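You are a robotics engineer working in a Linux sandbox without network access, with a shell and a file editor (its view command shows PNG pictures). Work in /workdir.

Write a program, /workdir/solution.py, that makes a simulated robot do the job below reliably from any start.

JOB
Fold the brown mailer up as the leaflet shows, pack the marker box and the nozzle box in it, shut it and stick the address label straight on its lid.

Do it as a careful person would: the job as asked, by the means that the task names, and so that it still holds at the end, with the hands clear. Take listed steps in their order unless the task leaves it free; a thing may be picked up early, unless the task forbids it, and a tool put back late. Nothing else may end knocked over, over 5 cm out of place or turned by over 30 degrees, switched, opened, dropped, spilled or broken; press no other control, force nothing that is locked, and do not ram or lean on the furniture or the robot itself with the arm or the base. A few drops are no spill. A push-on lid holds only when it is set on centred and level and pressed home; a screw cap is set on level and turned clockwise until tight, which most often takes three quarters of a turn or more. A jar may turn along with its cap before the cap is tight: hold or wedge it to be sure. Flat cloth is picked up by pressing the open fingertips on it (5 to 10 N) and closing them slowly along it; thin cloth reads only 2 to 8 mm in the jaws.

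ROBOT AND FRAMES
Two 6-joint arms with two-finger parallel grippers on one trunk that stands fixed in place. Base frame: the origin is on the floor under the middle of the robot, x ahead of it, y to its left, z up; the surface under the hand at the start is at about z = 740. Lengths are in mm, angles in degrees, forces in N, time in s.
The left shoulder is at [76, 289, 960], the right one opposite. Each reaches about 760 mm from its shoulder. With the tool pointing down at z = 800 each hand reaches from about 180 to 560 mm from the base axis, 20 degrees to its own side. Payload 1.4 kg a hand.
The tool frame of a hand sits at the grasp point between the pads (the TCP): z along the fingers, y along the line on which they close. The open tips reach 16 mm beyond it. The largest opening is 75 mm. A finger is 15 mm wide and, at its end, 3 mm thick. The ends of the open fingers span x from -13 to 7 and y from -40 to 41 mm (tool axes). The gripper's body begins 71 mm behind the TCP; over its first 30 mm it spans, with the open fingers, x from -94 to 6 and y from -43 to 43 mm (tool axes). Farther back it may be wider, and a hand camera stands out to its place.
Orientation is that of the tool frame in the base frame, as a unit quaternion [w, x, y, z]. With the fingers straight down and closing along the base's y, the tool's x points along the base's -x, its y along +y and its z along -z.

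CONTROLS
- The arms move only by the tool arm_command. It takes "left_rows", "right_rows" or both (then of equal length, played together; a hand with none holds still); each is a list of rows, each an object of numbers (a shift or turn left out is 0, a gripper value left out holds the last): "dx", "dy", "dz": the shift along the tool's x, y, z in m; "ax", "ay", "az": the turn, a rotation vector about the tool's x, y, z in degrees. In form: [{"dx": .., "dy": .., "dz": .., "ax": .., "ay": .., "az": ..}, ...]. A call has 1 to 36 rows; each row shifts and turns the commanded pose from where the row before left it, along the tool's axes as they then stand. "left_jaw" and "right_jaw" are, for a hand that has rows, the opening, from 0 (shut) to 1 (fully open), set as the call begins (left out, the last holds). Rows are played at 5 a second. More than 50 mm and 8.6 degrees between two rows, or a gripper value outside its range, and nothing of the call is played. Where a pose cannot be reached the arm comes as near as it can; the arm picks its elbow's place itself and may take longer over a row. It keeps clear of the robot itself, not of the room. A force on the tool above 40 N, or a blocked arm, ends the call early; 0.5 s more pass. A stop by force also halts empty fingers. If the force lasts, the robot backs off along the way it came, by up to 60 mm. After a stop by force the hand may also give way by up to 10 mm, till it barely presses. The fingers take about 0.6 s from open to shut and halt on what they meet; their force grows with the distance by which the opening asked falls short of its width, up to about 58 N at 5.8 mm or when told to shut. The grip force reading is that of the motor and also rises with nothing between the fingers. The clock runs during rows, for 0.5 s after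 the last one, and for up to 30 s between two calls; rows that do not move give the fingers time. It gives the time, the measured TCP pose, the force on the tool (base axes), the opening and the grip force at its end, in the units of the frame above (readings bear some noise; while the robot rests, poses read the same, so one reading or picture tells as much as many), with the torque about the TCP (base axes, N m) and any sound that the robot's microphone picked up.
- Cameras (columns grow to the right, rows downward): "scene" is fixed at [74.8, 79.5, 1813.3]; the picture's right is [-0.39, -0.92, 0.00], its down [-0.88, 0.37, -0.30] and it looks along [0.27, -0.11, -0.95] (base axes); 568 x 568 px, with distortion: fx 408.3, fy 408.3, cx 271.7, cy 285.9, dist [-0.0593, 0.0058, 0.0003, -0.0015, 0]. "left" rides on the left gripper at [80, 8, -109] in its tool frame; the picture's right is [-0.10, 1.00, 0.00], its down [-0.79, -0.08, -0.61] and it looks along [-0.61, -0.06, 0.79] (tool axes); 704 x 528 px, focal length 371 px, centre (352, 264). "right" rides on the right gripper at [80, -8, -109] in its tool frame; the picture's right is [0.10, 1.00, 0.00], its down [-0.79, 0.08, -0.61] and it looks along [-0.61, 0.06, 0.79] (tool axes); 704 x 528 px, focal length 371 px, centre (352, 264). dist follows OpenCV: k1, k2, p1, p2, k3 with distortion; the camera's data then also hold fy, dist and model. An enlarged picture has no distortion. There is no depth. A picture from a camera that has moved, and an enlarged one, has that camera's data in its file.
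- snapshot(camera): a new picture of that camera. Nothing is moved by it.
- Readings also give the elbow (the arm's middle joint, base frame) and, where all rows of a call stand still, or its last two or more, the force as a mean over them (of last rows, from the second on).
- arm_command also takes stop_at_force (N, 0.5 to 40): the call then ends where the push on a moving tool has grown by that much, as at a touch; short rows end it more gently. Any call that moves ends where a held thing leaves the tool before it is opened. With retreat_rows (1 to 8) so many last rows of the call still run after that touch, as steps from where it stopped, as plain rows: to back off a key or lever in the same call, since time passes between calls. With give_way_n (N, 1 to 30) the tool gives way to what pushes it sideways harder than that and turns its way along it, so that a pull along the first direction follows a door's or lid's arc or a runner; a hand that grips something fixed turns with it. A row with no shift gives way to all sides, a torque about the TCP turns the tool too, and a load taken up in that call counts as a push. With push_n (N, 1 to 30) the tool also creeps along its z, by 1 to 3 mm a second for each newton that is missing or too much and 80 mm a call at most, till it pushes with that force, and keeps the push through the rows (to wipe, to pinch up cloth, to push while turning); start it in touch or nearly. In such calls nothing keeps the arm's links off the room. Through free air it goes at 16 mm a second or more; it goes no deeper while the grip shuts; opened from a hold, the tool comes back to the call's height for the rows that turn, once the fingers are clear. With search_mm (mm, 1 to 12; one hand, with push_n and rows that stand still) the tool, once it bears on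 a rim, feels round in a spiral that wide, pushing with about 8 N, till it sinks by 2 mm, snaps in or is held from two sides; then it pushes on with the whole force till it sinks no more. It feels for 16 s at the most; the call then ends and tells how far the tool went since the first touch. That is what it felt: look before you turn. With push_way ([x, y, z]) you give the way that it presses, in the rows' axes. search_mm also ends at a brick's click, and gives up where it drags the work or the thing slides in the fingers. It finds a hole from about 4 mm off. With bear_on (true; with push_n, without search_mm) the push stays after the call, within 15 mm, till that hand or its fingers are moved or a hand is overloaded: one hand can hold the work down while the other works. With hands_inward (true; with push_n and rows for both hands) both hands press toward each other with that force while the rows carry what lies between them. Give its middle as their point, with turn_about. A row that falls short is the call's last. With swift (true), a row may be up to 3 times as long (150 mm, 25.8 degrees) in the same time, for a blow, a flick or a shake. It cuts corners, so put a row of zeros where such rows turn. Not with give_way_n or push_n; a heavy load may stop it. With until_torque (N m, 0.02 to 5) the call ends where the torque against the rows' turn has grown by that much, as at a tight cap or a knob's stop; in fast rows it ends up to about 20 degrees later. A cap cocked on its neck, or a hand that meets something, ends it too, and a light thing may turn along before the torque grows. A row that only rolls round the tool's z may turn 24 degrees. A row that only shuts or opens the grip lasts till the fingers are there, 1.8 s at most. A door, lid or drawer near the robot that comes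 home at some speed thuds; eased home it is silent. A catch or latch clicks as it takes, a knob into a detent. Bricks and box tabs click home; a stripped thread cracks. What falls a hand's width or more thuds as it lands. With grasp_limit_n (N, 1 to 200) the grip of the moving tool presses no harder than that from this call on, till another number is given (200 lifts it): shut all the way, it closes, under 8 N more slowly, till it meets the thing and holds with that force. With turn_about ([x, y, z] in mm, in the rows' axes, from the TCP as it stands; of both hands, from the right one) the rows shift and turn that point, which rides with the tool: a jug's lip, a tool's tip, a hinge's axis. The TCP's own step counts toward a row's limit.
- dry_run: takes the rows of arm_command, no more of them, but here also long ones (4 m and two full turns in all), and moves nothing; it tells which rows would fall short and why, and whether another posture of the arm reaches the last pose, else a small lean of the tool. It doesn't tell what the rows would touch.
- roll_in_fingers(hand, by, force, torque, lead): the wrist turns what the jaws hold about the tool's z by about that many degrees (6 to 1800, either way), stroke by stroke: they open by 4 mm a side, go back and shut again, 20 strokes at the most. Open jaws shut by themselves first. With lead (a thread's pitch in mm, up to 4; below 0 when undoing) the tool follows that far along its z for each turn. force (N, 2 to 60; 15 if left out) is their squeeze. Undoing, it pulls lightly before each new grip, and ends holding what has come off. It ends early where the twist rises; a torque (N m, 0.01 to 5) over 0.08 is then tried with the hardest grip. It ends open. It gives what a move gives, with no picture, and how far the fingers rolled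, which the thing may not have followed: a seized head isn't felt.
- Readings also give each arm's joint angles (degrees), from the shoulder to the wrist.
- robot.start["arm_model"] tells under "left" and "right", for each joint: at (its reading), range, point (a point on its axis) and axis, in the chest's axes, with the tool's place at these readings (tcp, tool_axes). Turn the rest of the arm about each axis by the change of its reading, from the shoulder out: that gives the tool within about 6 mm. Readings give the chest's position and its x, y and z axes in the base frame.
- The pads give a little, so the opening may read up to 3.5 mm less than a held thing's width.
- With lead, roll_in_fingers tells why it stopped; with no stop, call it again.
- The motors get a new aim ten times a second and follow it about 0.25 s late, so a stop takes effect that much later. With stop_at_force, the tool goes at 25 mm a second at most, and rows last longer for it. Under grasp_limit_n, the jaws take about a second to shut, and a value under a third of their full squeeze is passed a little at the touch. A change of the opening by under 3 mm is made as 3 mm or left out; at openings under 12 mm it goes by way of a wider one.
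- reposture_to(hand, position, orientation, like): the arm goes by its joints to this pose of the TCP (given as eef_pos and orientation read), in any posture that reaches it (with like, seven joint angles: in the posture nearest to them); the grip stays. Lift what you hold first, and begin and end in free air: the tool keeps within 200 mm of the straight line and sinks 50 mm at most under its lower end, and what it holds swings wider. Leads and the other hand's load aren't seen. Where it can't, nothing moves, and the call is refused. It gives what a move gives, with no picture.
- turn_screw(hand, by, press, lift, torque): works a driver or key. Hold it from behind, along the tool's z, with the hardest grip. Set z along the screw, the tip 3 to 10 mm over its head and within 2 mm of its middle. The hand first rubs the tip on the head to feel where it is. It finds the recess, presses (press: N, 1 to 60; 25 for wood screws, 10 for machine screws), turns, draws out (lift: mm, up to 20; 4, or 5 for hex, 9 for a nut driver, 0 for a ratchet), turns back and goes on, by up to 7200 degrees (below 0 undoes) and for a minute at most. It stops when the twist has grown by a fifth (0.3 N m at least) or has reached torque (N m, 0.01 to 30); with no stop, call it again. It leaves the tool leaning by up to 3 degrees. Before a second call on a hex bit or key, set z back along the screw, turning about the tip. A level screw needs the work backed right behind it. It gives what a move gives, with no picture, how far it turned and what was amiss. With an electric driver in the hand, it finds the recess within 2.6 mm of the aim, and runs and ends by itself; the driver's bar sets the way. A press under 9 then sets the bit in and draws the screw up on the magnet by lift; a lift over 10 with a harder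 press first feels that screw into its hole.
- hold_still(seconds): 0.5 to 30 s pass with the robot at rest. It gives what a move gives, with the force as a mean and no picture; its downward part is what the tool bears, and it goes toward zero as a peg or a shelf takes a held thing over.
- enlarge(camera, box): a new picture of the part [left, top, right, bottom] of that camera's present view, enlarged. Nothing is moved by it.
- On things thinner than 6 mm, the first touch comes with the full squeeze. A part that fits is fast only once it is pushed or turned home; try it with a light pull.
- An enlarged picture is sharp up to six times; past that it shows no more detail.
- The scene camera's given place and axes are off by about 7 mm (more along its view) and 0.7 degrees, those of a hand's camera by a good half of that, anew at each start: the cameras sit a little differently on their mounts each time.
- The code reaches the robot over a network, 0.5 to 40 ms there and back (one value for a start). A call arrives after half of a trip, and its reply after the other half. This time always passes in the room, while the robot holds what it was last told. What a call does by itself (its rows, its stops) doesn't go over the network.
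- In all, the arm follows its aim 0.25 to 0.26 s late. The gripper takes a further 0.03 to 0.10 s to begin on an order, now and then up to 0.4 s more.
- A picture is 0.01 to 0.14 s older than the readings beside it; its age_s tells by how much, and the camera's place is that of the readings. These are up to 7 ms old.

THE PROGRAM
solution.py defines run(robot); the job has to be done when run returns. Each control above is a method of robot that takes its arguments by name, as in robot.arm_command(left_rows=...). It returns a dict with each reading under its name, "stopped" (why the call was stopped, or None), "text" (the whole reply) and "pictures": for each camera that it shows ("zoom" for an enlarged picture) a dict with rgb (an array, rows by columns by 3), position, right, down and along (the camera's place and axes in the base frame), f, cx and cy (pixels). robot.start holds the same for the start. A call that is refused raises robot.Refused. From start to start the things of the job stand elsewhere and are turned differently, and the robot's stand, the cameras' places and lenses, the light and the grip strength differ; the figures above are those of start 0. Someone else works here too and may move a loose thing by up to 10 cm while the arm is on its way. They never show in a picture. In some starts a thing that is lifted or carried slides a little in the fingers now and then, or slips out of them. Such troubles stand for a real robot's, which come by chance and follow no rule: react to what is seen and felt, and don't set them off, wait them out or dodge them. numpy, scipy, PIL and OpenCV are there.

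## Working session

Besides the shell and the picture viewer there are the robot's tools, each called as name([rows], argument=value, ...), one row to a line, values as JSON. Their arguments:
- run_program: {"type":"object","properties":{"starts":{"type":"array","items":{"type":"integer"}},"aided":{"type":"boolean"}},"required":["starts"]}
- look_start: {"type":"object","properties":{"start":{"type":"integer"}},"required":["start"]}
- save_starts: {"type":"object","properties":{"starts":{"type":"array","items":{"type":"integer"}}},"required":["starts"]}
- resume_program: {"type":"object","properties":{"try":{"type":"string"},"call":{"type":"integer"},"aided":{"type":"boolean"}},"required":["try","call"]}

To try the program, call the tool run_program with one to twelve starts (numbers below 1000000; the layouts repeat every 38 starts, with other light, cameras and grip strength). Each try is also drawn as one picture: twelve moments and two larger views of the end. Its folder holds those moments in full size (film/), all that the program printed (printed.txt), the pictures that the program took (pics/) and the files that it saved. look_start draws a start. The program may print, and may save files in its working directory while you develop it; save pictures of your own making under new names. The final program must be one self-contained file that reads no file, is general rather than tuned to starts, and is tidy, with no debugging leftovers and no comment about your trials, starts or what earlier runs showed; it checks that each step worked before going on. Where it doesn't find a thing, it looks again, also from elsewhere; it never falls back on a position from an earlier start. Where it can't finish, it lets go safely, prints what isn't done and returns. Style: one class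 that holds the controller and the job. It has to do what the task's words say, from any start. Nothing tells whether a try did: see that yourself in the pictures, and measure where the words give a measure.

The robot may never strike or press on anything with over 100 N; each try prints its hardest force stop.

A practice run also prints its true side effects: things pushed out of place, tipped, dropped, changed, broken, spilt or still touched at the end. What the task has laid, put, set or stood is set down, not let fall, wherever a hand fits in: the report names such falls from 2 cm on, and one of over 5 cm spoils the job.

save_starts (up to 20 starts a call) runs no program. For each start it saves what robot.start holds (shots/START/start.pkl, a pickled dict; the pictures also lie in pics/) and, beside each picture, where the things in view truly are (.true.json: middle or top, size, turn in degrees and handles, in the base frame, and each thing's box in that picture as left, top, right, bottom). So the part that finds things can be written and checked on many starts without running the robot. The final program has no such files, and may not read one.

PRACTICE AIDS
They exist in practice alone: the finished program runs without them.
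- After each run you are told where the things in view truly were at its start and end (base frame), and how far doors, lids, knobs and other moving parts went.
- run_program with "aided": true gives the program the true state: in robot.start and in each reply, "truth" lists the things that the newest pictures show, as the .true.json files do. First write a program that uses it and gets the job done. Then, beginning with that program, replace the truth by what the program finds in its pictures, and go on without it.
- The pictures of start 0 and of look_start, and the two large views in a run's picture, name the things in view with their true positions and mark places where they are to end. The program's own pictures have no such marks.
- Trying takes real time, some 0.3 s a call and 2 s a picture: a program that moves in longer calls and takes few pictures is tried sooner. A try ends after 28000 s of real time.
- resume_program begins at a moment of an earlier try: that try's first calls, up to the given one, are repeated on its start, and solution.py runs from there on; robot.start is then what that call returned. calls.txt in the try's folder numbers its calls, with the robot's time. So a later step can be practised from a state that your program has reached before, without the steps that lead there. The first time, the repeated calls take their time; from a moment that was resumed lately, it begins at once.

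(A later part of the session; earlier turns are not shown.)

run_program(starts=[184,204,179,193,195,197,201,202,169,171,176,187], aided=false)

```text
start 184: the program ran to its end; ended at 1496 s after 861 calls; force stops 0; side effects: none; picture: runs/086_start184/film.png
truly, at the start (base frame, mm): brown mailer middle [284.0, -226.0, 741.0], turned -83.0 degrees; marker box middle [314.0, 192.0, 758.0], turned 89.0 degrees; brown mailer inside top [288.0, -225.0, 743.0], turned -83.0 degrees; nozzle box middle [316.0, 276.0, 758.0], turned 89.0 degrees; address label middle [384.0, -447.0, 815.0], turned -108.0 degrees; brown mailer left inner wall middle [258.0, -31.0, 741.0], turned to 0.0 degrees (shut 90.0, open 0.0); brown mailer left wall top middle [263.0, -66.0, 741.0], turned to 0.0 degrees (shut 90.0, open 0.0); brown mailer left outer wall middle [267.0, -101.0, 741.0], turned to -0.0 degrees (shut 90.0, open 0.0); brown mailer left back ear middle [356.0, -101.0, 741.0], turned to 0.0 degrees (shut 90.0, open 0.0); brown mailer back wall middle [372.0, -214.0, 741.0], turned to -0.0 degrees (shut 90.0, open 0.0); brown mailer left front ear middle [182.0, -123.0, 741.0], turned to -0.0 degrees (shut 90.0, open 0.0); brown mailer right outer wall middle [300.0, -351.0, 741.0], turned to -0.0 degrees (shut 90.0, open 0.0); brown mailer front wall middle [196.0, -238.0, 741.0], turned to 0.0 degrees (shut 90.0, open 0.0); brown mailer right back ear middle [386.0, -329.0, 741.0], turned to 0.0 degrees (shut 90.0, open 0.0); brown mailer right wall top middle [305.0, -386.0, 741.0], turned to 0.0 degrees (shut 90.0, open 0.0); brown mailer left lid wing middle [445.0, -98.0, 741.0], turned to 0.0 degrees (shut 90.0, open 0.0)
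truly, at the end (base frame, mm): brown mailer middle [353.0, 27.0, 741.0], turned -83.0 degrees; address label middle [358.0, 9.0, 806.0], turned -83.0 degrees; label feeder middle [423.0, -459.0, 777.0], turned -108.0 degrees; web order board middle [325.0, 234.0, 744.0], turned 89.0 degrees; brown mailer left wall top middle [341.0, 116.0, 806.0], turned to 91.3 degrees (shut 90.0, open 0.0); brown mailer left outer wall middle [341.0, 120.0, 774.0], turned to 89.6 degrees (shut 90.0, open 0.0); brown mailer left inner wall middle [342.0, 113.0, 774.0], turned to 88.1 degrees (shut 90.0, open 0.0); brown mailer left lid wing middle [343.0, 107.0, 780.0], turned to 92.5 degrees (shut 90.0, open 0.0); brown mailer right wall top middle [365.0, -63.0, 807.0], turned to 90.3 degrees (shut 90.0, open 0.0); brown mailer right front ear middle [333.0, -67.0, 773.0], turned to 89.5 degrees (shut 90.0, open 0.0); brown mailer right outer wall middle [365.0, -66.0, 774.0], turned to 89.6 degrees (shut 90.0, open 0.0); brown mailer right inner wall middle [364.0, -59.0, 775.0], turned to 89.1 degrees (shut 90.0, open 0.0); web order leaflet middle [591.0, 153.0, 873.0], turned -89.0 degrees; brown mailer lid middle [353.0, 27.0, 804.0], turned to 91.3 degrees (shut 90.0, open 0.0); brown mailer front wall middle [296.0, 19.0, 774.0], turned to 89.3 degrees (shut 90.0, open 0.0); brown mailer tuck flap middle [299.0, 20.0, 773.0], turned to 88.3 degrees (shut 90.0, open 0.0)
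truly, parts that move: brown mailer left inner wall turns from 90 (shut) to 0 (open) degrees: 0 at the start, -0.1 to 115.2 on the way, 88.1 at the end; brown mailer left wall top turns from 90 (shut) to 0 (open) degrees: 0 at the start, -0.6 to 94.1 on the way, 91.3 at the end; brown mailer left outer wall turns from 90 (shut) to 0 (open) degrees: -0 at the start, -0.1 to 90.4 on the way, 89.6 at the end; brown mailer left back ear turns from 90 (shut) to 0 (open) degrees: 0 at the start, 0 to 147.3 on the way, 89.5 at the end; brown mailer back wall turns from 90 (shut) to 0 (open) degrees: -0 at the start, -0.3 to 91.2 on the way, 91.1 at the end; brown mailer left front ear turns from 90 (shut) to 0 (open) degrees: -0 at the start, -6.8 to 149.6 on the way, 89.5 at the end; brown mailer right outer wall turns from 90 (shut) to 0 (open) degrees: -0 at the start, -2.8 to 90.4 on the way, 89.6 at the end; brown mailer front wall turns from 90 (shut) to 0 (open) degrees: 0 at the start, 0 to 138.2 on the way, 89.3 at the end

start 204: the program ran to its end; ended at 1457 s after 755 calls; force stops 0; side effects: none; picture: runs/086_start204/film.png
truly, at the start (base frame, mm): brown mailer middle [368.0, -129.0, 741.0], turned -77.0 degrees; marker box middle [398.0, 247.0, 758.0], turned 77.0 degrees; brown mailer inside top [371.0, -128.0, 743.0], turned -77.0 degrees; nozzle box middle [418.0, 328.0, 758.0], turned 77.0 degrees; address label middle [495.0, -453.0, 815.0], turned -75.0 degrees; brown mailer left inner wall middle [322.0, 63.0, 741.0], turned to 0.0 degrees (shut 90.0, open 0.0); brown mailer left wall top middle [330.0, 29.0, 741.0], turned to 0.0 degrees (shut 90.0, open 0.0); brown mailer left front ear middle [256.0, -37.0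, 741.0], turned to -0.0 degrees (shut 90.0, open 0.0); brown mailer left outer wall middle [338.0, -6.0, 741.0], turned to -0.0 degrees (shut 90.0, open 0.0); brown mailer front wall middle [281.0, -149.0, 741.0], turned to 0.0 degrees (shut 90.0, open 0.0); brown mailer left back ear middle [426.0, 3.0, 741.0], turned to 0.0 degrees (shut 90.0, open 0.0); brown mailer right front ear middle [309.0, -261.0, 741.0], turned to -0.0 degrees (shut 90.0, open 0.0); brown mailer right outer wall middle [397.0, -251.0, 741.0], turned to -0.0 degrees (shut 90.0, open 0.0); brown mailer back wall middle [454.0, -108.0, 741.0], turned to -0.0 degrees (shut 90.0, open 0.0); brown mailer right wall top middle [405.0, -286.0, 741.0], turned to 0.0 degrees (shut 90.0, open 0.0); brown mailer right back ear middle [480.0, -220.0, 741.0], turned to 0.0 degrees (shut 90.0, open 0.0)
truly, at the end (base frame, mm): brown mailer middle [373.0, -20.0, 741.0], turned -79.0 degrees; address label middle [374.0, -46.0, 806.0], turned -80.0 degrees; label feeder middle [534.0, -442.0, 777.0], turned -75.0 degrees; brown mailer right wall top middle [390.0, -108.0, 807.0], turned to 88.3 degrees (shut 90.0, open 0.0); brown mailer right front ear middle [359.0, -114.0, 773.0], turned to 89.5 degrees (shut 90.0, open 0.0); brown mailer right outer wall middle [391.0, -112.0, 774.0], turned to 89.6 degrees (shut 90.0, open 0.0); brown mailer right inner wall middle [389.0, -105.0, 775.0], turned to 91.1 degrees (shut 90.0, open 0.0); brown mailer right lid wing middle [389.0, -99.0, 780.0], turned to 92.3 degrees (shut 90.0, open 0.0); brown mailer front wall middle [317.0, -31.0, 774.0], turned to 89.3 degrees (shut 90.0, open 0.0); brown mailer tuck flap middle [320.0, -30.0, 773.0], turned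 to 88.3 degrees (shut 90.0, open 0.0); brown mailer lid middle [373.0, -20.0, 804.0], turned to 91.3 degrees (shut 90.0, open 0.0)
truly, parts that move: brown mailer left inner wall turns from 90 (shut) to 0 (open) degrees: 0 at the start, 0 to 111.5 on the way, 88.1 at the end; brown mailer left wall top turns from 90 (shut) to 0 (open) degrees: 0 at the start, -0.7 to 94.1 on the way, 91.2 at the end; brown mailer left front ear turns from 90 (shut) to 0 (open) degrees: -0 at the start, -8.5 to 149.8 on the way, 89.5 at the end; brown mailer left outer wall turns from 90 (shut) to 0 (open) degrees: -0 at the start, -0.3 to 90.4 on the way, 89.6 at the end; brown mailer front wall turns from 90 (shut) to 0 (open) degrees: 0 at the start, 0 to 139.1 on the way, 89.3 at the end; brown mailer left back ear turns from 90 (shut) to 0 (open) degrees: 0 at the start, 0 to 145.9 on the way, 89.5 at the end; brown mailer right front ear turns from 90 (shut) to 0 (open) degrees: -0 at the start, -8.5 to 149.7 on the way, 89.5 at the end; brown mailer right outer wall turns from 90 (shut) to 0 (open) degrees: -0 at the start, -1 to 90.4 on the way, 89.6 at the end

start 179: the program ran to its end; ended at 1340 s after 741 calls; force stops 0; side effects: none; picture: runs/086_start179/film.png
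truly, at the start (base frame, mm): brown mailer middle [443.0, -13.0, 741.0], turned -119.0 degrees; marker box middle [489.0, 385.0, 758.0], turned 118.0 degrees; brown mailer inside top [446.0, -15.0, 743.0], turned -119.0 degrees; nozzle box middle [451.0, 459.0, 758.0], turned 118.0 degrees; address label middle [561.0, -268.0, 815.0], turned -129.0 degrees; brown mailer right front ear middle [310.0, -70.0, 741.0], turned to -0.0 degrees (shut 90.0, open 0.0); brown mailer right outer wall middle [381.0, -123.0, 741.0], turned to -0.0 degrees (shut 90.0, open 0.0); brown mailer right wall top middle [364.0, -154.0, 741.0], turned to 0.0 degrees (shut 90.0, open 0.0); brown mailer right inner wall middle [346.0, -185.0, 741.0], turned to 0.0 degrees (shut 90.0, open 0.0); brown mailer front wall middle [365.0, 30.0, 741.0], turned to 0.0 degrees (shut 90.0, open 0.0); brown mailer right back ear middle [463.0, -156.0, 741.0], turned to 0.0 degrees (shut 90.0, open 0.0); brown mailer back wall middle [521.0, -57.0, 741.0], turned to -0.0 degrees (shut 90.0, open 0.0); brown mailer left front ear middle [423.0, 130.0, 741.0], turned to -0.0 degrees (shut 90.0, open 0.0); brown mailer right lid wing middle [545.0, -192.0, 741.0], turned to 0.0 degrees (shut 90.0, open 0.0); brown mailer left outer wall middle [504.0, 97.0, 741.0], turned to -0.0 degrees (shut 90.0, open 0.0); brown mailer lid middle [597.0, -99.0, 741.0], turned to -0.0 degrees (shut 90.0, open 0.0)
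truly, at the end (base frame, mm): brown mailer middle [383.0, 29.0, 741.0], turned -85.0 degrees; address label middle [389.0, 5.0, 806.0], turned -86.0 degrees; web order board middle [479.0, 426.0, 744.0], turned 118.0 degrees; brown mailer left wall top middle [376.0, 119.0, 806.0], turned to 91.6 degrees (shut 90.0, open 0.0); brown mailer left outer wall middle [375.0, 122.0, 774.0], turned to 89.6 degrees (shut 90.0, open 0.0); brown mailer left front ear middle [344.0, 116.0, 773.0], turned to 89.5 degrees (shut 90.0, open 0.0); brown mailer left inner wall middle [376.0, 115.0, 774.0], turned to 87.7 degrees (shut 90.0, open 0.0); brown mailer left lid wing middle [378.0, 111.0, 780.0], turned to 89.8 degrees (shut 90.0, open 0.0); label feeder middle [592.0, -293.0, 777.0], turned -129.0 degrees; brown mailer right wall top middle [390.0, -61.0, 807.0], turned to 88.7 degrees (shut 90.0, open 0.0); brown mailer right front ear middle [358.0, -63.0, 773.0], turned to 89.5 degrees (shut 90.0, open 0.0); brown mailer right outer wall middle [390.0, -64.0, 774.0], turned to 89.6 degrees (shut 90.0, open 0.0); brown mailer lid middle [383.0, 29.0, 804.0], turned to 91.3 degrees (shut 90.0, open 0.0); brown mailer right inner wall middle [390.0, -57.0, 775.0], turned to 90.7 degrees (shut 90.0, open 0.0); brown mailer right lid wing middle [391.0, -53.0, 780.0], turned to 90.4 degrees (shut 90.0, open 0.0); brown mailer front wall middle [326.0, 24.0, 774.0], turned to 89.3 degrees (shut 90.0, open 0.0)
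truly, parts that move: brown mailer right front ear turns from 90 (shut) to 0 (open) degrees: -0 at the start, -5.2 to 149.2 on the way, 89.5 at the end; brown mailer right outer wall turns from 90 (shut) to 0 (open) degrees: -0 at the start, -1 to 90.4 on the way, 89.6 at the end; brown mailer right wall top turns from 90 (shut) to 0 (open) degrees: 0 at the start, -0.7 to 98.6 on the way, 88.7 at the end; brown mailer right inner wall turns from 90 (shut) to 0 (open) degrees: 0 at the start, 0 to 97.8 on the way, 90.7 at the end; brown mailer front wall turns from 90 (shut) to 0 (open) degrees: 0 at the start, 0 to 137.4 on the way, 89.3 at the end; brown mailer right back ear turns from 90 (shut) to 0 (open) degrees: 0 at the start, 0 to 148 on the way, 89.5 at the end; brown mailer back wall turns from 90 (shut) to 0 (open) degrees: -0 at the start, -0.3 to 91.2 on the way, 91.1 at the end; brown mailer left front ear turns from 90 (shut) to 0 (open) degrees: -0 at the start, -5.2 to 149.8 on the way, 89.5 at the end

start 193: the program ran to its end; ended at 1459 s after 876 calls; force stops 0; side effects: none; picture: runs/086_start193/film.png
truly, at the start (base frame, mm): brown mailer middle [424.0, -50.0, 741.0], turned -106.0 degrees; marker box middle [463.0, 416.0, 758.0], turned -130.0 degrees; brown mailer inside top [428.0, -51.0, 743.0], turned -106.0 degrees; nozzle box middle [408.0, 352.0, 758.0], turned -130.0 degrees; address label middle [443.0, -287.0, 815.0], turned -115.0 degrees; brown mailer right front ear middle [309.0, -137.0, 741.0], turned to -0.0 degrees (shut 90.0, open 0.0); brown mailer front wall middle [338.0, -26.0, 741.0], turned to 0.0 degrees (shut 90.0, open 0.0); brown mailer right outer wall middle [390.0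, -171.0, 741.0], turned to -0.0 degrees (shut 90.0, open 0.0); brown mailer right wall top middle [380.0, -206.0, 741.0], turned to 0.0 degrees (shut 90.0, open 0.0); brown mailer right inner wall middle [371.0, -240.0, 741.0], turned to 0.0 degrees (shut 90.0, open 0.0); brown mailer right back ear middle [477.0, -184.0, 741.0], turned to 0.0 degrees (shut 90.0, open 0.0); brown mailer left front ear middle [370.0, 84.0, 741.0], turned to -0.0 degrees (shut 90.0, open 0.0); brown mailer back wall middle [510.0, -74.0, 741.0], turned to -0.0 degrees (shut 90.0, open 0.0); web order board middle [428.0, 391.0, 744.0], turned -130.0 degrees; brown mailer left outer wall middle [458.0, 71.0, 741.0], turned to -0.0 degrees (shut 90.0, open 0.0); label feeder middle [480.0, -305.0, 777.0], turned -115.0 degrees
truly, at the end (base frame, mm): brown mailer middle [365.0, 12.0, 741.0], turned -89.0 degrees; address label middle [373.0, -8.0, 806.0], turned -90.0 degrees; web order board middle [428.0, 391.0, 744.0], turned -130.0 degrees; label feeder middle [480.0, -305.0, 777.0], turned -115.0 degrees; brown mailer left wall top middle [364.0, 102.0, 807.0], turned to 82.2 degrees (shut 90.0, open 0.0); brown mailer left front ear middle [333.0, 102.0, 773.0], turned to 89.5 degrees (shut 90.0, open 0.0); brown mailer left outer wall middle [364.0, 106.0, 774.0], turned to 89.6 degrees (shut 90.0, open 0.0); brown mailer left inner wall middle [364.0, 98.0, 775.0], turned to 97.1 degrees (shut 90.0, open 0.0); brown mailer left lid wing middle [366.0, 94.0, 780.0], turned to 89.1 degrees (shut 90.0, open 0.0); brown mailer right wall top middle [366.0, -78.0, 807.0], turned to 89.3 degrees (shut 90.0, open 0.0); brown mailer right outer wall middle [367.0, -82.0, 774.0],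 turned to 89.6 degrees (shut 90.0, open 0.0); brown mailer right inner wall middle [366.0, -74.0, 775.0], turned to 90.1 degrees (shut 90.0, open 0.0); web order leaflet middle [697.0, 416.0, 873.0], turned -90.0 degrees; brown mailer lid middle [366.0, 12.0, 804.0], turned to 91.3 degrees (shut 90.0, open 0.0); brown mailer front wall middle [309.0, 11.0, 774.0], turned to 89.3 degrees (shut 90.0, open 0.0); brown mailer tuck flap middle [312.0, 11.0, 773.0], turned to 88.3 degrees (shut 90.0, open 0.0)
truly, parts that move: brown mailer right front ear turns from 90 (shut) to 0 (open) degrees: -0 at the start, -6.1 to 150.3 on the way, 89.5 at the end; brown mailer front wall turns from 90 (shut) to 0 (open) degrees: 0 at the start, 0 to 137.9 on the way, 89.3 at the end; brown mailer right outer wall turns from 90 (shut) to 0 (open) degrees: -0 at the start, -1 to 90.4 on the way, 89.6 at the end; brown mailer right wall top turns from 90 (shut) to 0 (open) degrees: 0 at the start, -0.6 to 98.5 on the way, 89.3 at the end; brown mailer right inner wall turns from 90 (shut) to 0 (open) degrees: 0 at the start, 0 to 99.1 on the way, 90.1 at the end; brown mailer right back ear turns from 90 (shut) to 0 (open) degrees: 0 at the start, 0 to 152 on the way, 89.5 at the end; brown mailer left front ear turns from 90 (shut) to 0 (open) degrees: -0 at the start, -6.1 to 149.7 on the way, 89.5 at the end; brown mailer back wall turns from 90 (shut) to 0 (open) degrees: -0 at the start, -0.5 to 91.2 on the way, 91.1 at the end

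start 195: the program ran to its end; ended at 982 s after 648 calls; force stops 0; side effects: none; picture: runs/086_start195/film.png
truly, at the start (base frame, mm): brown mailer middle [365.0, -44.0, 741.0], turned -100.0 degrees; marker box middle [281.0, 346.0, 758.0], turned 41.0 degrees; brown mailer inside top [369.0, -45.0, 743.0], turned -100.0 degrees; nozzle box middle [345.0, 401.0, 758.0], turned 41.0 degrees; address label middle [354.0, -411.0, 815.0], turned -68.0 degrees; brown mailer right outer wall middle [344.0, -168.0, 741.0], turned to -0.0 degrees (shut 90.0, open 0.0); brown mailer left inner wall middle [399.0, 150.0, 741.0], turned to 0.0 degrees (shut 90.0, open 0.0); brown mailer right front ear middle [259.0, -142.0, 741.0], turned to -0.0 degrees (shut 90.0, open 0.0); brown mailer left wall top middle [393.0, 116.0, 741.0], turned to 0.0 degrees (shut 90.0, open 0.0); brown mailer front wall middle [278.0, -29.0, 741.0], turned to 0.0 degrees (shut 90.0, open 0.0); brown mailer right wall top middle [338.0, -203.0, 741.0], turned to 0.0 degrees (shut 90.0, open 0.0); brown mailer left front ear middle [299.0, 84.0, 741.0], turned to -0.0 degrees (shut 90.0, open 0.0); brown mailer left outer wall middle [387.0, 80.0, 741.0], turned to -0.0 degrees (shut 90.0, open 0.0); brown mailer right inner wall middle [332.0, -238.0, 741.0], turned to 0.0 degrees (shut 90.0, open 0.0); brown mailer right back ear middle [432.0, -172.0, 741.0], turned to 0.0 degrees (shut 90.0, open 0.0); brown mailer back wall middle [453.0, -59.0, 741.0], turned to -0.0 degrees (shut 90.0, open 0.0)
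truly, at the end (base frame, mm): brown mailer middle [389.0, 30.0, 741.0], turned -89.0 degrees; marker box middle [385.0, 32.0, 753.0], turned 1.0 degrees; brown mailer inside top [393.0, 30.0, 743.0], turned -89.0 degrees; nozzle box middle [318.0, 405.0, 771.0], turned -96.0 degrees; address label middle [354.0, -411.0, 815.0], turned -68.0 degrees; label feeder middle [392.0, -395.0, 777.0], turned -68.0 degrees; web order board middle [320.0, 366.0, 744.0], turned 41.0 degrees; brown mailer left lid wing middle [446.0, 137.0, 862.0], turned to 0.7 degrees (shut 90.0, open 0.0); brown mailer left wall top middle [387.0, 120.0, 806.0], turned to 91.6 degrees (shut 90.0, open 0.0); brown mailer left outer wall middle [387.0, 123.0, 774.0], turned to 89.6 degrees (shut 90.0, open 0.0); brown mailer left inner wall middle [387.0, 116.0, 774.0], turned to 87.7 degrees (shut 90.0, open 0.0); web order leaflet middle [646.0, 322.0, 873.0], turned -90.0 degrees; brown mailer right lid wing middle [450.0, -75.0, 862.0], turned to 0.6 degrees (shut 90.0, open 0.0); brown mailer right wall top middle [390.0, -61.0, 807.0], turned to 90.0 degrees (shut 90.0, open 0.0); brown mailer right outer wall middle [390.0, -64.0, 774.0], turned to 89.6 degrees (shut 90.0, open 0.0); brown mailer tuck flap middle [452.0, 31.0, 945.0], turned to 0.0 degrees (shut 90.0, open 0.0)
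truly, parts that move: brown mailer right outer wall turns from 90 (shut) to 0 (open) degrees: -0 at the start, -0.8 to 90.4 on the way, 89.6 at the end; brown mailer left inner wall turns from 90 (shut) to 0 (open) degrees: 0 at the start, 0 to 115.4 on the way, 87.7 at the end; brown mailer right front ear turns from 90 (shut) to 0 (open) degrees: -0 at the start, -4.7 to 149.7 on the way, 89.5 at the end; brown mailer left wall top turns from 90 (shut) to 0 (open) degrees: 0 at the start, -0.7 to 94.1 on the way, 91.6 at the end; brown mailer front wall turns from 90 (shut) to 0 (open) degrees: 0 at the start, 0 to 137.1 on the way, 89 at the end; brown mailer right wall top turns from 90 (shut) to 0 (open) degrees: 0 at the start, 0 to 99.3 on the way, 90 at the end; brown mailer left front ear turns from 90 (shut) to 0 (open) degrees: -0 at the start, -4.7 to 149.8 on the way, 89.5 at the end; brown mailer left outer wall turns from 90 (shut) to 0 (open) degrees: -0 at the start, -0.8 to 90.4 on the way, 89.6 at the end

start 197: the program ran to its end; ended at 1360 s after 734 calls; force stops 0; side effects: none; picture: runs/086_start197/film.png
truly, at the start (base frame, mm): brown mailer middle [429.0, -138.0, 741.0], turned -102.0 degrees; marker box middle [436.0, 293.0, 758.0], turned 82.0 degrees; brown mailer inside top [433.0, -139.0, 743.0], turned -102.0 degrees; nozzle box middle [448.0, 376.0, 758.0], turned 82.0 degrees; address label middle [554.0, -444.0, 815.0], turned -115.0 degrees; brown mailer front wall middle [342.0, -120.0, 741.0], turned to 0.0 degrees (shut 90.0, open 0.0); brown mailer right front ear middle [320.0, -232.0, 741.0], turned to -0.0 degrees (shut 90.0, open 0.0); brown mailer right outer wall middle [403.0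, -261.0, 741.0], turned to -0.0 degrees (shut 90.0, open 0.0); brown mailer left front ear middle [367.0, -7.0, 741.0], turned to -0.0 degrees (shut 90.0, open 0.0); brown mailer right wall top middle [396.0, -296.0, 741.0], turned to 0.0 degrees (shut 90.0, open 0.0); brown mailer back wall middle [516.0, -156.0, 741.0], turned to -0.0 degrees (shut 90.0, open 0.0); brown mailer left inner wall middle [470.0, 55.0, 741.0], turned to 0.0 degrees (shut 90.0, open 0.0); brown mailer right inner wall middle [389.0, -331.0, 741.0], turned to 0.0 degrees (shut 90.0, open 0.0); brown mailer right back ear middle [491.0, -268.0, 741.0], turned to 0.0 degrees (shut 90.0, open 0.0); brown mailer left wall top middle [462.0, 21.0, 741.0], turned to 0.0 degrees (shut 90.0, open 0.0); brown mailer left outer wall middle [455.0, -15.0, 741.0], turned to -0.0 degrees (shut 90.0, open 0.0)
truly, at the end (base frame, mm): brown mailer middle [378.0, -2.0, 741.0], turned -93.0 degrees; address label middle [381.0, -24.0, 806.0], turned -93.0 degrees; brown mailer right wall top middle [373.0, -92.0, 807.0], turned to 89.8 degrees (shut 90.0, open 0.0); label feeder middle [591.0, -461.0, 777.0], turned -115.0 degrees; brown mailer right outer wall middle [373.0, -95.0, 774.0], turned to 89.6 degrees (shut 90.0, open 0.0); brown mailer right inner wall middle [373.0, -88.0, 775.0], turned to 89.6 degrees (shut 90.0, open 0.0); brown mailer right lid wing middle [375.0, -83.0, 780.0], turned to 91.1 degrees (shut 90.0, open 0.0); brown mailer lid middle [378.0, -2.0, 804.0], turned to 91.3 degrees (shut 90.0, open 0.0); brown mailer front wall middle [321.0, 2.0, 774.0], turned to 89.3 degrees (shut 90.0, open 0.0); brown mailer tuck flap middle [324.0, 2.0, 773.0], turned to 88.3 degrees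 (shut 90.0, open 0.0); web order board middle [452.0, 333.0, 744.0], turned 82.0 degrees
truly, parts that move: brown mailer front wall turns from 90 (shut) to 0 (open) degrees: 0 at the start, 0 to 140.6 on the way, 89.3 at the end; brown mailer right front ear turns from 90 (shut) to 0 (open) degrees: -0 at the start, -11.6 to 149.8 on the way, 89.5 at the end; brown mailer right outer wall turns from 90 (shut) to 0 (open) degrees: -0 at the start, -1 to 90.4 on the way, 89.6 at the end; brown mailer left front ear turns from 90 (shut) to 0 (open) degrees: -0 at the start, -11.6 to 150 on the way, 89.5 at the end; brown mailer right wall top turns from 90 (shut) to 0 (open) degrees: 0 at the start, -0.7 to 98.6 on the way, 89.8 at the end; brown mailer back wall turns from 90 (shut) to 0 (open) degrees: -0 at the start, -0.4 to 91.2 on the way, 91.1 at the end; brown mailer left inner wall turns from 90 (shut) to 0 (open) degrees: 0 at the start, 0 to 102.5 on the way, 87.3 at the end; brown mailer right inner wall turns from 90 (shut) to 0 (open) degrees: 0 at the start, 0 to 97.8 on the way, 89.6 at the end

start 201: the program ran to its end; ended at 1348 s after 755 calls; force stops 1, the hardest at 40 N; side effects: none; picture: runs/086_start201/film.png
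truly, at the start (base frame, mm): brown mailer middle [427.0, 43.0, 741.0], turned -113.0 degrees; marker box middle [385.0, 406.0, 758.0], turned -8.0 degrees; brown mailer inside top [430.0, 42.0, 743.0], turned -113.0 degrees; nozzle box middle [468.0, 394.0, 758.0], turned -8.0 degrees; address label middle [516.0, -371.0, 815.0], turned -59.0 degrees; brown mailer right wall top middle [364.0, -106.0, 741.0], turned to 0.0 degrees (shut 90.0, open 0.0); brown mailer right outer wall middle [378.0, -73.0, 741.0], turned to -0.0 degrees (shut 90.0, open 0.0); brown mailer right inner wall middle [351.0, -138.0, 741.0], turned to 0.0 degrees (shut 90.0, open 0.0); brown mailer right front ear middle [301.0, -29.0, 741.0], turned to -0.0 degrees (shut 90.0, open 0.0); brown mailer right back ear middle [463.0, -97.0, 741.0], turned to 0.0 degrees (shut 90.0, open 0.0); brown mailer front wall middle [345.0, 78.0, 741.0], turned to 0.0 degrees (shut 90.0, open 0.0); brown mailer left front ear middle [390.0, 183.0, 741.0], turned to -0.0 degrees (shut 90.0, open 0.0); brown mailer back wall middle [509.0, 9.0, 741.0], turned to -0.0 degrees (shut 90.0, open 0.0); brown mailer right lid wing middle [549.0, -123.0, 741.0], turned to 0.0 degrees (shut 90.0, open 0.0); brown mailer left outer wall middle [476.0, 160.0, 741.0], turned to -0.0 degrees (shut 90.0, open 0.0); brown mailer left wall top middle [489.0, 193.0, 741.0], turned to 0.0 degrees (shut 90.0, open 0.0)
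truly, at the end (base frame, mm): brown mailer middle [414.0, -74.0, 741.0], turned -84.0 degrees; address label middle [414.0, -100.0, 806.0], turned -83.0 degrees; web order board middle [425.0, 390.0, 744.0], turned -8.0 degrees; brown mailer right wall top middle [424.0, -164.0, 807.0], turned to 90.0 degrees (shut 90.0, open 0.0); brown mailer right front ear middle [393.0, -167.0, 773.0], turned to 89.5 degrees (shut 90.0, open 0.0); label feeder middle [551.0, -350.0, 777.0], turned -59.0 degrees; brown mailer right outer wall middle [425.0, -167.0, 774.0], turned to 89.6 degrees (shut 90.0, open 0.0); brown mailer right inner wall middle [424.0, -160.0, 775.0], turned to 89.3 degrees (shut 90.0, open 0.0); brown mailer right lid wing middle [425.0, -155.0, 780.0], turned to 90.1 degrees (shut 90.0, open 0.0); brown mailer front wall middle [358.0, -81.0, 774.0], turned to 89.3 degrees (shut 90.0, open 0.0); brown mailer tuck flap middle [361.0, -80.0, 773.0], turned to 88.3 degrees (shut 90.0, open 0.0); brown mailer lid middle [415.0, -74.0, 804.0], turned to 91.3 degrees (shut 90.0, open 0.0); brown mailer back wall middle [470.0, -68.0, 774.0], turned to 91.1 degrees (shut 90.0, open 0.0); brown mailer left wall top middle [404.0, 16.0, 806.0], turned to 91.5 degrees (shut 90.0, open 0.0); brown mailer left front ear middle [373.0, 12.0, 773.0], turned to 89.5 degrees (shut 90.0, open 0.0); brown mailer left outer wall middle [404.0, 19.0, 774.0], turned to 89.6 degrees (shut 90.0, open 0.0)
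truly, parts that move: brown mailer right wall top turns from 90 (shut) to 0 (open) degrees: 0 at the start, -0.8 to 98.5 on the way, 90 at the end; brown mailer right outer wall turns from 90 (shut) to 0 (open) degrees: -0 at the start, -0.1 to 90.4 on the way, 89.6 at the end; brown mailer right inner wall turns from 90 (shut) to 0 (open) degrees: 0 at the start, 0 to 94.7 on the way, 89.3 at the end; brown mailer right front ear turns from 90 (shut) to 0 (open) degrees: -0 at the start, -4.5 to 149.9 on the way, 89.5 at the end; brown mailer right back ear turns from 90 (shut) to 0 (open) degrees: 0 at the start, 0 to 147.9 on the way, 89.5 at the end; brown mailer front wall turns from 90 (shut) to 0 (open) degrees: 0 at the start, 0 to 137 on the way, 89.3 at the end; brown mailer left front ear turns from 90 (shut) to 0 (open) degrees: -0 at the start, -4.5 to 149.9 on the way, 89.5 at the end; brown mailer back wall turns from 90 (shut) to 0 (open) degrees: -0 at the start, -0.3 to 91.2 on the way, 91.1 at the end

start 202: the program ran to its end; ended at 1401 s after 804 calls; force stops 0; side effects: none; picture: runs/086_start202/film.png
truly, at the start (base frame, mm): brown mailer middle [472.0, -11.0, 741.0], turned -118.0 degrees; marker box middle [520.0, 389.0, 758.0], turned -112.0 degrees; brown mailer inside top [476.0, -13.0, 743.0], turned -118.0 degrees; nozzle box middle [488.0, 312.0, 758.0], turned -112.0 degrees; address label middle [516.0, -431.0, 815.0], turned -98.0 degrees; brown mailer right front ear middle [341.0, -72.0, 741.0], turned to -0.0 degrees (shut 90.0, open 0.0); brown mailer left front ear middle [448.0, 131.0, 741.0], turned to -0.0 degrees (shut 90.0, open 0.0); brown mailer front wall middle [394.0, 30.0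, 741.0], turned to 0.0 degrees (shut 90.0, open 0.0); brown mailer right wall top middle [397.0, -154.0, 741.0], turned to 0.0 degrees (shut 90.0, open 0.0); brown mailer right outer wall middle [413.0, -123.0, 741.0], turned to -0.0 degrees (shut 90.0, open 0.0); brown mailer right inner wall middle [380.0, -186.0, 741.0], turned to 0.0 degrees (shut 90.0, open 0.0); brown mailer left outer wall middle [531.0, 100.0, 741.0], turned to -0.0 degrees (shut 90.0, open 0.0); brown mailer right back ear middle [496.0, -154.0, 741.0], turned to 0.0 degrees (shut 90.0, open 0.0); brown mailer left wall top middle [547.0, 132.0, 741.0], turned to 0.0 degrees (shut 90.0, open 0.0); web order board middle [494.0, 354.0, 744.0], turned -112.0 degrees; brown mailer left inner wall middle [564.0, 163.0, 741.0], turned to 0.0 degrees (shut 90.0, open 0.0)
truly, at the end (base frame, mm): brown mailer middle [373.0, -4.0, 741.0], turned -95.0 degrees; address label middle [376.0, -29.0, 806.0], turned -95.0 degrees; web order board middle [494.0, 354.0, 744.0], turned -112.0 degrees; label feeder middle [556.0, -437.0, 777.0], turned -98.0 degrees; brown mailer right wall top middle [365.0, -94.0, 807.0], turned to 89.7 degrees (shut 90.0, open 0.0); brown mailer left wall top middle [380.0, 86.0, 806.0], turned to 91.5 degrees (shut 90.0, open 0.0); brown mailer right outer wall middle [365.0, -97.0, 774.0], turned to 89.6 degrees (shut 90.0, open 0.0); brown mailer left front ear middle [349.0, 88.0, 773.0], turned to 89.5 degrees (shut 90.0, open 0.0); brown mailer right inner wall middle [366.0, -90.0, 775.0], turned to 89.7 degrees (shut 90.0, open 0.0); brown mailer right lid wing middle [367.0, -86.0, 780.0], turned to 89.1 degrees (shut 90.0, open 0.0); brown mailer left outer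 wall middle [381.0, 89.0, 774.0], turned to 89.6 degrees (shut 90.0, open 0.0); brown mailer left inner wall middle [380.0, 82.0, 774.0], turned to 87.9 degrees (shut 90.0, open 0.0); brown mailer left lid wing middle [381.0, 78.0, 780.0], turned to 89.1 degrees (shut 90.0, open 0.0); brown mailer lid middle [373.0, -4.0, 804.0], turned to 91.3 degrees (shut 90.0, open 0.0); brown mailer front wall middle [316.0, 1.0, 774.0], turned to 89.3 degrees (shut 90.0, open 0.0); brown mailer tuck flap middle [319.0, 0.0, 773.0], turned to 88.3 degrees (shut 90.0, open 0.0)
truly, parts that move: brown mailer right front ear turns from 90 (shut) to 0 (open) degrees: -0 at the start, -5.7 to 149.8 on the way, 89.5 at the end; brown mailer left front ear turns from 90 (shut) to 0 (open) degrees: -0 at the start, -5.7 to 149.5 on the way, 89.5 at the end; brown mailer front wall turns from 90 (shut) to 0 (open) degrees: 0 at the start, 0 to 137.7 on the way, 89.3 at the end; brown mailer right wall top turns from 90 (shut) to 0 (open) degrees: 0 at the start, -0.7 to 98.6 on the way, 89.7 at the end; brown mailer right outer wall turns from 90 (shut) to 0 (open) degrees: -0 at the start, -1 to 90.4 on the way, 89.6 at the end; brown mailer right inner wall turns from 90 (shut) to 0 (open) degrees: 0 at the start, 0 to 91.3 on the way, 89.7 at the end; brown mailer left outer wall turns from 90 (shut) to 0 (open) degrees: -0 at the start, -0.9 to 90.4 on the way, 89.6 at the end; brown mailer right back ear turns from 90 (shut) to 0 (open) degrees: 0 at the start, 0 to 148.5 on the way, 89.5 at the end

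start 169: the program ran to its end; ended at 1369 s after 786 calls; force stops 0; side effects: none; picture: runs/086_start169/film.png
truly, at the start (base frame, mm): brown mailer middle [476.0, 15.0, 741.0], turned -120.0 degrees; marker box middle [422.0, 301.0, 758.0], turned 30.0 degrees; brown mailer inside top [480.0, 13.0, 743.0], turned -120.0 degrees; nozzle box middle [495.0, 343.0, 758.0], turned 30.0 degrees; address label middle [546.0, -380.0, 815.0], turned -85.0 degrees; brown mailer right inner wall middle [376.0, -155.0, 741.0], turned to 0.0 degrees (shut 90.0, open 0.0); brown mailer right wall top middle [394.0, -125.0, 741.0], turned to 0.0 degrees (shut 90.0, open 0.0); brown mailer right front ear middle [343.0, -40.0, 741.0], turned to -0.0 degrees (shut 90.0, open 0.0); brown mailer right outer wall middle [413.0, -94.0, 741.0], turned to -0.0 degrees (shut 90.0, open 0.0); web order board middle [463.0, 313.0, 744.0], turned 30.0 degrees; brown mailer left front ear middle [459.0, 158.0, 741.0], turned to -0.0 degrees (shut 90.0, open 0.0); brown mailer right back ear middle [494.0, -129.0, 741.0], turned to 0.0 degrees (shut 90.0, open 0.0); brown mailer front wall middle [400.0, 60.0, 741.0], turned to 0.0 degrees (shut 90.0, open 0.0); brown mailer left outer wall middle [540.0, 123.0, 741.0], turned to -0.0 degrees (shut 90.0, open 0.0); brown mailer left wall top middle [559.0, 154.0, 741.0], turned to 0.0 degrees (shut 90.0, open 0.0); brown mailer left inner wall middle [576.0, 184.0, 741.0], turned to 0.0 degrees (shut 90.0, open 0.0)
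truly, at the end (base frame, mm): brown mailer middle [370.0, -3.0, 741.0], turned -92.0 degrees; address label middle [370.0, -32.0, 806.0], turned -93.0 degrees; web order board middle [463.0, 313.0, 744.0], turned 30.0 degrees; label feeder middle [586.0, -376.0, 777.0], turned -85.0 degrees; brown mailer right wall top middle [367.0, -93.0, 807.0], turned to 87.9 degrees (shut 90.0, open 0.0); brown mailer right outer wall middle [366.0, -96.0, 774.0], turned to 89.6 degrees (shut 90.0, open 0.0); brown mailer right front ear middle [335.0, -91.0, 773.0], turned to 89.5 degrees (shut 90.0, open 0.0); brown mailer left wall top middle [374.0, 88.0, 806.0], turned to 91.7 degrees (shut 90.0, open 0.0); brown mailer right inner wall middle [367.0, -89.0, 775.0], turned to 91.5 degrees (shut 90.0, open 0.0); brown mailer right lid wing middle [368.0, -84.0, 780.0], turned to 91.1 degrees (shut 90.0, open 0.0); brown mailer left front ear middle [342.0, 89.0, 773.0], turned to 89.5 degrees (shut 90.0, open 0.0); brown mailer left outer wall middle [374.0, 91.0, 774.0], turned to 89.6 degrees (shut 90.0, open 0.0); brown mailer left inner wall middle [374.0, 84.0, 774.0], turned to 87.6 degrees (shut 90.0, open 0.0); brown mailer left lid wing middle [375.0, 80.0, 780.0], turned to 89.1 degrees (shut 90.0, open 0.0); brown mailer lid middle [371.0, -3.0, 804.0], turned to 91.3 degrees (shut 90.0, open 0.0); brown mailer front wall middle [314.0, 0.0, 774.0], turned to 89.3 degrees (shut 90.0, open 0.0)
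truly, parts that move: brown mailer right inner wall turns from 90 (shut) to 0 (open) degrees: 0 at the start, 0 to 109.5 on the way, 91.5 at the end; brown mailer right wall top turns from 90 (shut) to 0 (open) degrees: 0 at the start, -0.8 to 98.3 on the way, 87.9 at the end; brown mailer right front ear turns from 90 (shut) to 0 (open) degrees: -0 at the start, -5.9 to 149.5 on the way, 89.5 at the end; brown mailer right outer wall turns from 90 (shut) to 0 (open) degrees: -0 at the start, -1.2 to 90.4 on the way, 89.6 at the end; brown mailer left front ear turns from 90 (shut) to 0 (open) degrees: -0 at the start, -5.9 to 150.1 on the way, 89.5 at the end; brown mailer right back ear turns from 90 (shut) to 0 (open) degrees: 0 at the start, 0 to 148.3 on the way, 89.5 at the end; brown mailer front wall turns from 90 (shut) to 0 (open) degrees: 0 at the start, 0 to 137.8 on the way, 89.3 at the end; brown mailer left outer wall turns from 90 (shut) to 0 (open) degrees: -0 at the start, -1.9 to 90.4 on the way, 89.6 at the end

start 171: the program ran to its end; ended at 1360 s after 809 calls; force stops 0; side effects: none; picture: runs/086_start171/film.png
truly, at the start (base frame, mm): brown mailer middle [425.0, -7.0, 741.0], turned -122.0 degrees; marker box middle [412.0, 367.0, 758.0], turned 103.0 degrees; brown mailer inside top [428.0, -9.0, 743.0], turned -122.0 degrees; nozzle box middle [392.0, 449.0, 758.0], turned 103.0 degrees; address label middle [483.0, -347.0, 815.0], turned -116.0 degrees; brown mailer left front ear middle [411.0, 137.0, 741.0], turned to -0.0 degrees (shut 90.0, open 0.0); label feeder middle [519.0, -365.0, 777.0], turned -116.0 degrees; brown mailer front wall middle [349.0, 40.0, 741.0], turned to 0.0 degrees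 (shut 90.0, open 0.0); web order board middle [412.0, 410.0, 744.0], turned 103.0 degrees; brown mailer right inner wall middle [320.0, -174.0, 741.0], turned to 0.0 degrees (shut 90.0, open 0.0); brown mailer left wall top middle [510.0, 130.0, 741.0], turned to 0.0 degrees (shut 90.0, open 0.0); brown mailer left outer wall middle [491.0, 100.0, 741.0], turned to -0.0 degrees (shut 90.0, open 0.0); brown mailer left inner wall middle [529.0, 160.0, 741.0], turned to 0.0 degrees (shut 90.0, open 0.0); brown mailer right wall top middle [339.0, -144.0, 741.0], turned to 0.0 degrees (shut 90.0, open 0.0); brown mailer right back ear middle [438.0, -151.0, 741.0], turned to 0.0 degrees (shut 90.0, open 0.0); brown mailer right outer wall middle [358.0, -114.0, 741.0], turned to -0.0 degrees (shut 90.0, open 0.0)
truly, at the end (base frame, mm): brown mailer middle [376.0, -2.0, 741.0], turned -92.0 degrees; address label middle [373.0, -27.0, 806.0], turned -93.0 degrees; web order board middle [412.0, 410.0, 744.0], turned 103.0 degrees; label feeder middle [519.0, -364.0, 777.0], turned -117.0 degrees; brown mailer right wall top middle [373.0, -92.0, 807.0], turned to 88.3 degrees (shut 90.0, open 0.0); brown mailer left wall top middle [379.0, 88.0, 806.0], turned to 91.0 degrees (shut 90.0, open 0.0); brown mailer right front ear middle [341.0, -91.0, 773.0], turned to 89.5 degrees (shut 90.0, open 0.0); brown mailer right outer wall middle [372.0, -96.0, 774.0], turned to 89.6 degrees (shut 90.0, open 0.0); brown mailer right inner wall middle [373.0, -89.0, 775.0], turned to 91.1 degrees (shut 90.0, open 0.0); brown mailer left front ear middle [347.0, 89.0, 773.0], turned to 89.5 degrees (shut 90.0, open 0.0); brown mailer right lid wing middle [374.0, -84.0, 780.0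], turned to 90.8 degrees (shut 90.0, open 0.0); brown mailer left outer wall middle [379.0, 91.0, 774.0], turned to 89.6 degrees (shut 90.0, open 0.0); brown mailer left inner wall middle [379.0, 84.0, 774.0], turned to 88.3 degrees (shut 90.0, open 0.0); brown mailer left lid wing middle [380.0, 80.0, 780.0], turned to 90.0 degrees (shut 90.0, open 0.0); brown mailer lid middle [376.0, -2.0, 804.0], turned to 91.3 degrees (shut 90.0, open 0.0); brown mailer front wall middle [319.0, 0.0, 774.0], turned to 89.3 degrees (shut 90.0, open 0.0)
truly, parts that move: brown mailer left front ear turns from 90 (shut) to 0 (open) degrees: -0 at the start, -4.6 to 149.9 on the way, 89.5 at the end; brown mailer front wall turns from 90 (shut) to 0 (open) degrees: 0 at the start, 0 to 137.1 on the way, 89.3 at the end; brown mailer right inner wall turns from 90 (shut) to 0 (open) degrees: 0 at the start, 0 to 107 on the way, 91.1 at the end; brown mailer left wall top turns from 90 (shut) to 0 (open) degrees: 0 at the start, -0.7 to 94.1 on the way, 91 at the end; brown mailer left outer wall turns from 90 (shut) to 0 (open) degrees: -0 at the start, -1 to 90.4 on the way, 89.6 at the end; brown mailer left inner wall turns from 90 (shut) to 0 (open) degrees: 0 at the start, 0 to 115.6 on the way, 88.3 at the end; brown mailer right wall top turns from 90 (shut) to 0 (open) degrees: 0 at the start, -0.9 to 98.3 on the way, 88.3 at the end; brown mailer right back ear turns from 90 (shut) to 0 (open) degrees: 0 at the start, 0 to 148.9 on the way, 89.5 at the end

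start 176: the program ran to its end; ended at 1330 s after 757 calls; force stops 0; side effects: none; picture: runs/086_start176/film.png
truly, at the start (base frame, mm): brown mailer middle [447.0, -25.0, 741.0], turned -54.0 degrees; marker box middle [443.0, 370.0, 758.0], turned 26.0 degrees; brown mailer inside top [450.0, -23.0, 743.0], turned -54.0 degrees; nozzle box middle [518.0, 406.0, 758.0], turned 26.0 degrees; address label middle [567.0, -350.0, 815.0], turned -124.0 degrees; brown mailer left front ear middle [308.0, 17.0, 741.0], turned to -0.0 degrees (shut 90.0, open 0.0); brown mailer left inner wall middle [332.0, 135.0, 741.0], turned to 0.0 degrees (shut 90.0, open 0.0); brown mailer left wall top middle [352.0, 106.0, 741.0], turned to -0.0 degrees (shut 90.0, open 0.0); brown mailer front wall middle [375.0, -77.0, 741.0], turned to 0.0 degrees (shut 90.0, open 0.0); brown mailer left back ear middle [451.0, 119.0, 741.0], turned to 0.0 degrees (shut 90.0, open 0.0); brown mailer left outer wall middle [373.0, 77.0, 741.0], turned to -0.0 degrees (shut 90.0, open 0.0); brown mailer left lid wing middle [528.0, 164.0, 741.0], turned to 0.0 degrees (shut 90.0, open 0.0); web order board middle [485.0, 379.0, 744.0], turned 26.0 degrees; brown mailer right front ear middle [442.0, -170.0, 741.0], turned to -0.0 degrees (shut 90.0, open 0.0); brown mailer back wall middle [519.0, 27.0, 741.0], turned to -0.0 degrees (shut 90.0, open 0.0); brown mailer lid middle [590.0, 78.0, 741.0], turned to -0.0 degrees (shut 90.0, open 0.0)
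truly, at the end (base frame, mm): address label middle [567.0, -350.0, 815.0], turned -124.0 degrees; web order board middle [485.0, 379.0, 744.0], turned 26.0 degrees; brown mailer left wall top middle [377.0, 127.0, 806.0], turned to 91.1 degrees (shut 90.0, open 0.0); brown mailer left front ear middle [345.0, 125.0, 773.0], turned to 89.5 degrees (shut 90.0, open 0.0); brown mailer left outer wall middle [377.0, 130.0, 774.0], turned to 89.6 degrees (shut 90.0, open 0.0); brown mailer left inner wall middle [377.0, 123.0, 774.0], turned to 88.2 degrees (shut 90.0, open 0.0); brown mailer left lid wing middle [378.0, 119.0, 780.0], turned to 89.5 degrees (shut 90.0, open 0.0); label feeder middle [600.0, -372.0, 777.0], turned -124.0 degrees; brown mailer lid middle [382.0, 37.0, 804.0], turned to 91.2 degrees (shut 90.0, open 0.0); brown mailer front wall middle [325.0, 34.0, 774.0], turned to 89.2 degrees (shut 90.0, open 0.0); brown mailer tuck flap middle [328.0, 34.0, 773.0], turned to 88.4 degrees (shut 90.0, open 0.0); brown mailer right wall top middle [388.0, -53.0, 807.0], turned to 88.7 degrees (shut 90.0, open 0.0); brown mailer right front ear middle [356.0, -55.0, 773.0], turned to 89.5 degrees (shut 90.0, open 0.0); brown mailer back wall middle [438.0, 40.0, 774.0], turned to 91.2 degrees (shut 90.0, open 0.0); brown mailer right outer wall middle [388.0, -56.0, 774.0], turned to 89.6 degrees (shut 90.0, open 0.0); brown mailer right inner wall middle [387.0, -49.0, 775.0], turned to 90.7 degrees (shut 90.0, open 0.0)
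truly, parts that move: brown mailer left front ear turns from 90 (shut) to 0 (open) degrees: -0 at the start, -5.8 to 149.5 on the way, 89.5 at the end; brown mailer left inner wall turns from 90 (shut) to 0 (open) degrees: 0 at the start, 0 to 112 on the way, 88.2 at the end; brown mailer left wall top turns from 90 (shut) to 0 (open) degrees: -0 at the start, -0.7 to 94.9 on the way, 91.1 at the end; brown mailer front wall turns from 90 (shut) to 0 (open) degrees: 0 at the start, 0 to 137.8 on the way, 89.2 at the end; brown mailer left back ear turns from 90 (shut) to 0 (open) degrees: 0 at the start, 0 to 147.5 on the way, 89.5 at the end; brown mailer left outer wall turns from 90 (shut) to 0 (open) degrees: -0 at the start, -0.1 to 90.4 on the way, 89.6 at the end; brown mailer left lid wing turns from 90 (shut) to 0 (open) degrees: 0 at the start, 0 to 150.6 on the way, 89.5 at the end; brown mailer right front ear turns from 90 (shut) to 0 (open) degrees: -0 at the start, -5.8 to 149.7 on the way, 89.5 at the end

start 187: the program ran to its end; ended at 1326 s after 760 calls; force stops 0; side effects: none; picture: runs/086_start187/film.png
truly, at the start (base frame, mm): brown mailer middle [408.0, -31.0, 741.0], turned -90.0 degrees; marker box middle [412.0, 330.0, 758.0], turned 32.0 degrees; brown mailer inside top [412.0, -31.0, 743.0], turned -90.0 degrees; nozzle box middle [483.0, 375.0, 758.0], turned 32.0 degrees; address label middle [463.0, -379.0, 815.0], turned -95.0 degrees; brown mailer left front ear middle [320.0, 83.0, 741.0], turned to -0.0 degrees (shut 90.0, open 0.0); brown mailer left wall top middle [407.0, 131.0, 741.0], turned to 0.0 degrees (shut 90.0, open 0.0); brown mailer left inner wall middle [407.0, 166.0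, 741.0], turned to 0.0 degrees (shut 90.0, open 0.0); brown mailer left outer wall middle [407.0, 95.0, 741.0], turned to -0.0 degrees (shut 90.0, open 0.0); brown mailer right front ear middle [321.0, -147.0, 741.0], turned to -0.0 degrees (shut 90.0, open 0.0); brown mailer front wall middle [319.0, -32.0, 741.0], turned to 0.0 degrees (shut 90.0, open 0.0); brown mailer right outer wall middle [408.0, -157.0, 741.0], turned to -0.0 degrees (shut 90.0, open 0.0); brown mailer right wall top middle [409.0, -193.0, 741.0], turned to 0.0 degrees (shut 90.0, open 0.0); brown mailer right inner wall middle [409.0, -228.0, 741.0], turned to 0.0 degrees (shut 90.0, open 0.0); brown mailer left back ear middle [495.0, 84.0, 741.0], turned to 0.0 degrees (shut 90.0, open 0.0); brown mailer right back ear middle [496.0, -146.0, 741.0], turned to 0.0 degrees (shut 90.0, open 0.0)
truly, at the end (base frame, mm): brown mailer middle [363.0, 27.0, 741.0], turned -82.0 degrees; address label middle [374.0, 2.0, 806.0], turned -83.0 degrees; web order board middle [452.0, 344.0, 744.0], turned 32.0 degrees; label feeder middle [504.0, -382.0, 777.0], turned -95.0 degrees; brown mailer left wall top middle [351.0, 116.0, 807.0], turned to 84.7 degrees (shut 90.0, open 0.0); brown mailer left outer wall middle [351.0, 119.0, 774.0], turned to 89.6 degrees (shut 90.0, open 0.0); brown mailer left front ear middle [320.0, 112.0, 773.0], turned to 89.5 degrees (shut 90.0, open 0.0); brown mailer left inner wall middle [352.0, 112.0, 775.0], turned to 94.7 degrees (shut 90.0, open 0.0); brown mailer left lid wing middle [353.0, 108.0, 780.0], turned to 89.1 degrees (shut 90.0, open 0.0); brown mailer right wall top middle [375.0, -63.0, 807.0], turned to 89.4 degrees (shut 90.0, open 0.0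); brown mailer right front ear middle [344.0, -67.0, 773.0], turned to 89.5 degrees (shut 90.0, open 0.0); brown mailer right outer wall middle [376.0, -66.0, 774.0], turned to 89.6 degrees (shut 90.0, open 0.0); brown mailer right inner wall middle [375.0, -59.0, 775.0], turned to 90.0 degrees (shut 90.0, open 0.0); brown mailer right lid wing middle [375.0, -54.0, 780.0], turned to 91.1 degrees (shut 90.0, open 0.0); brown mailer lid middle [364.0, 27.0, 804.0], turned to 91.2 degrees (shut 90.0, open 0.0); brown mailer tuck flap middle [310.0, 19.0, 773.0], turned to 88.5 degrees (shut 90.0, open 0.0)
truly, parts that move: brown mailer left front ear turns from 90 (shut) to 0 (open) degrees: -0 at the start, -6.6 to 149.6 on the way, 89.5 at the end; brown mailer left wall top turns from 90 (shut) to 0 (open) degrees: 0 at the start, -0.6 to 87.6 on the way, 84.7 at the end; brown mailer left inner wall turns from 90 (shut) to 0 (open) degrees: 0 at the start, 0 to 111.9 on the way, 94.7 at the end; brown mailer left outer wall turns from 90 (shut) to 0 (open) degrees: -0 at the start, -0.4 to 90.8 on the way, 89.6 at the end; brown mailer right front ear turns from 90 (shut) to 0 (open) degrees: -0 at the start, -6.6 to 149.6 on the way, 89.5 at the end; brown mailer front wall turns from 90 (shut) to 0 (open) degrees: 0 at the start, 0 to 138.2 on the way, 89.2 at the end; brown mailer right outer wall turns from 90 (shut) to 0 (open) degrees: -0 at the start, -1.5 to 90.4 on the way, 89.6 at the end; brown mailer right wall top turns from 90 (shut) to 0 (open) degrees: 0 at the start, -0.7 to 98.1 on the way, 89.4 at the end
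```

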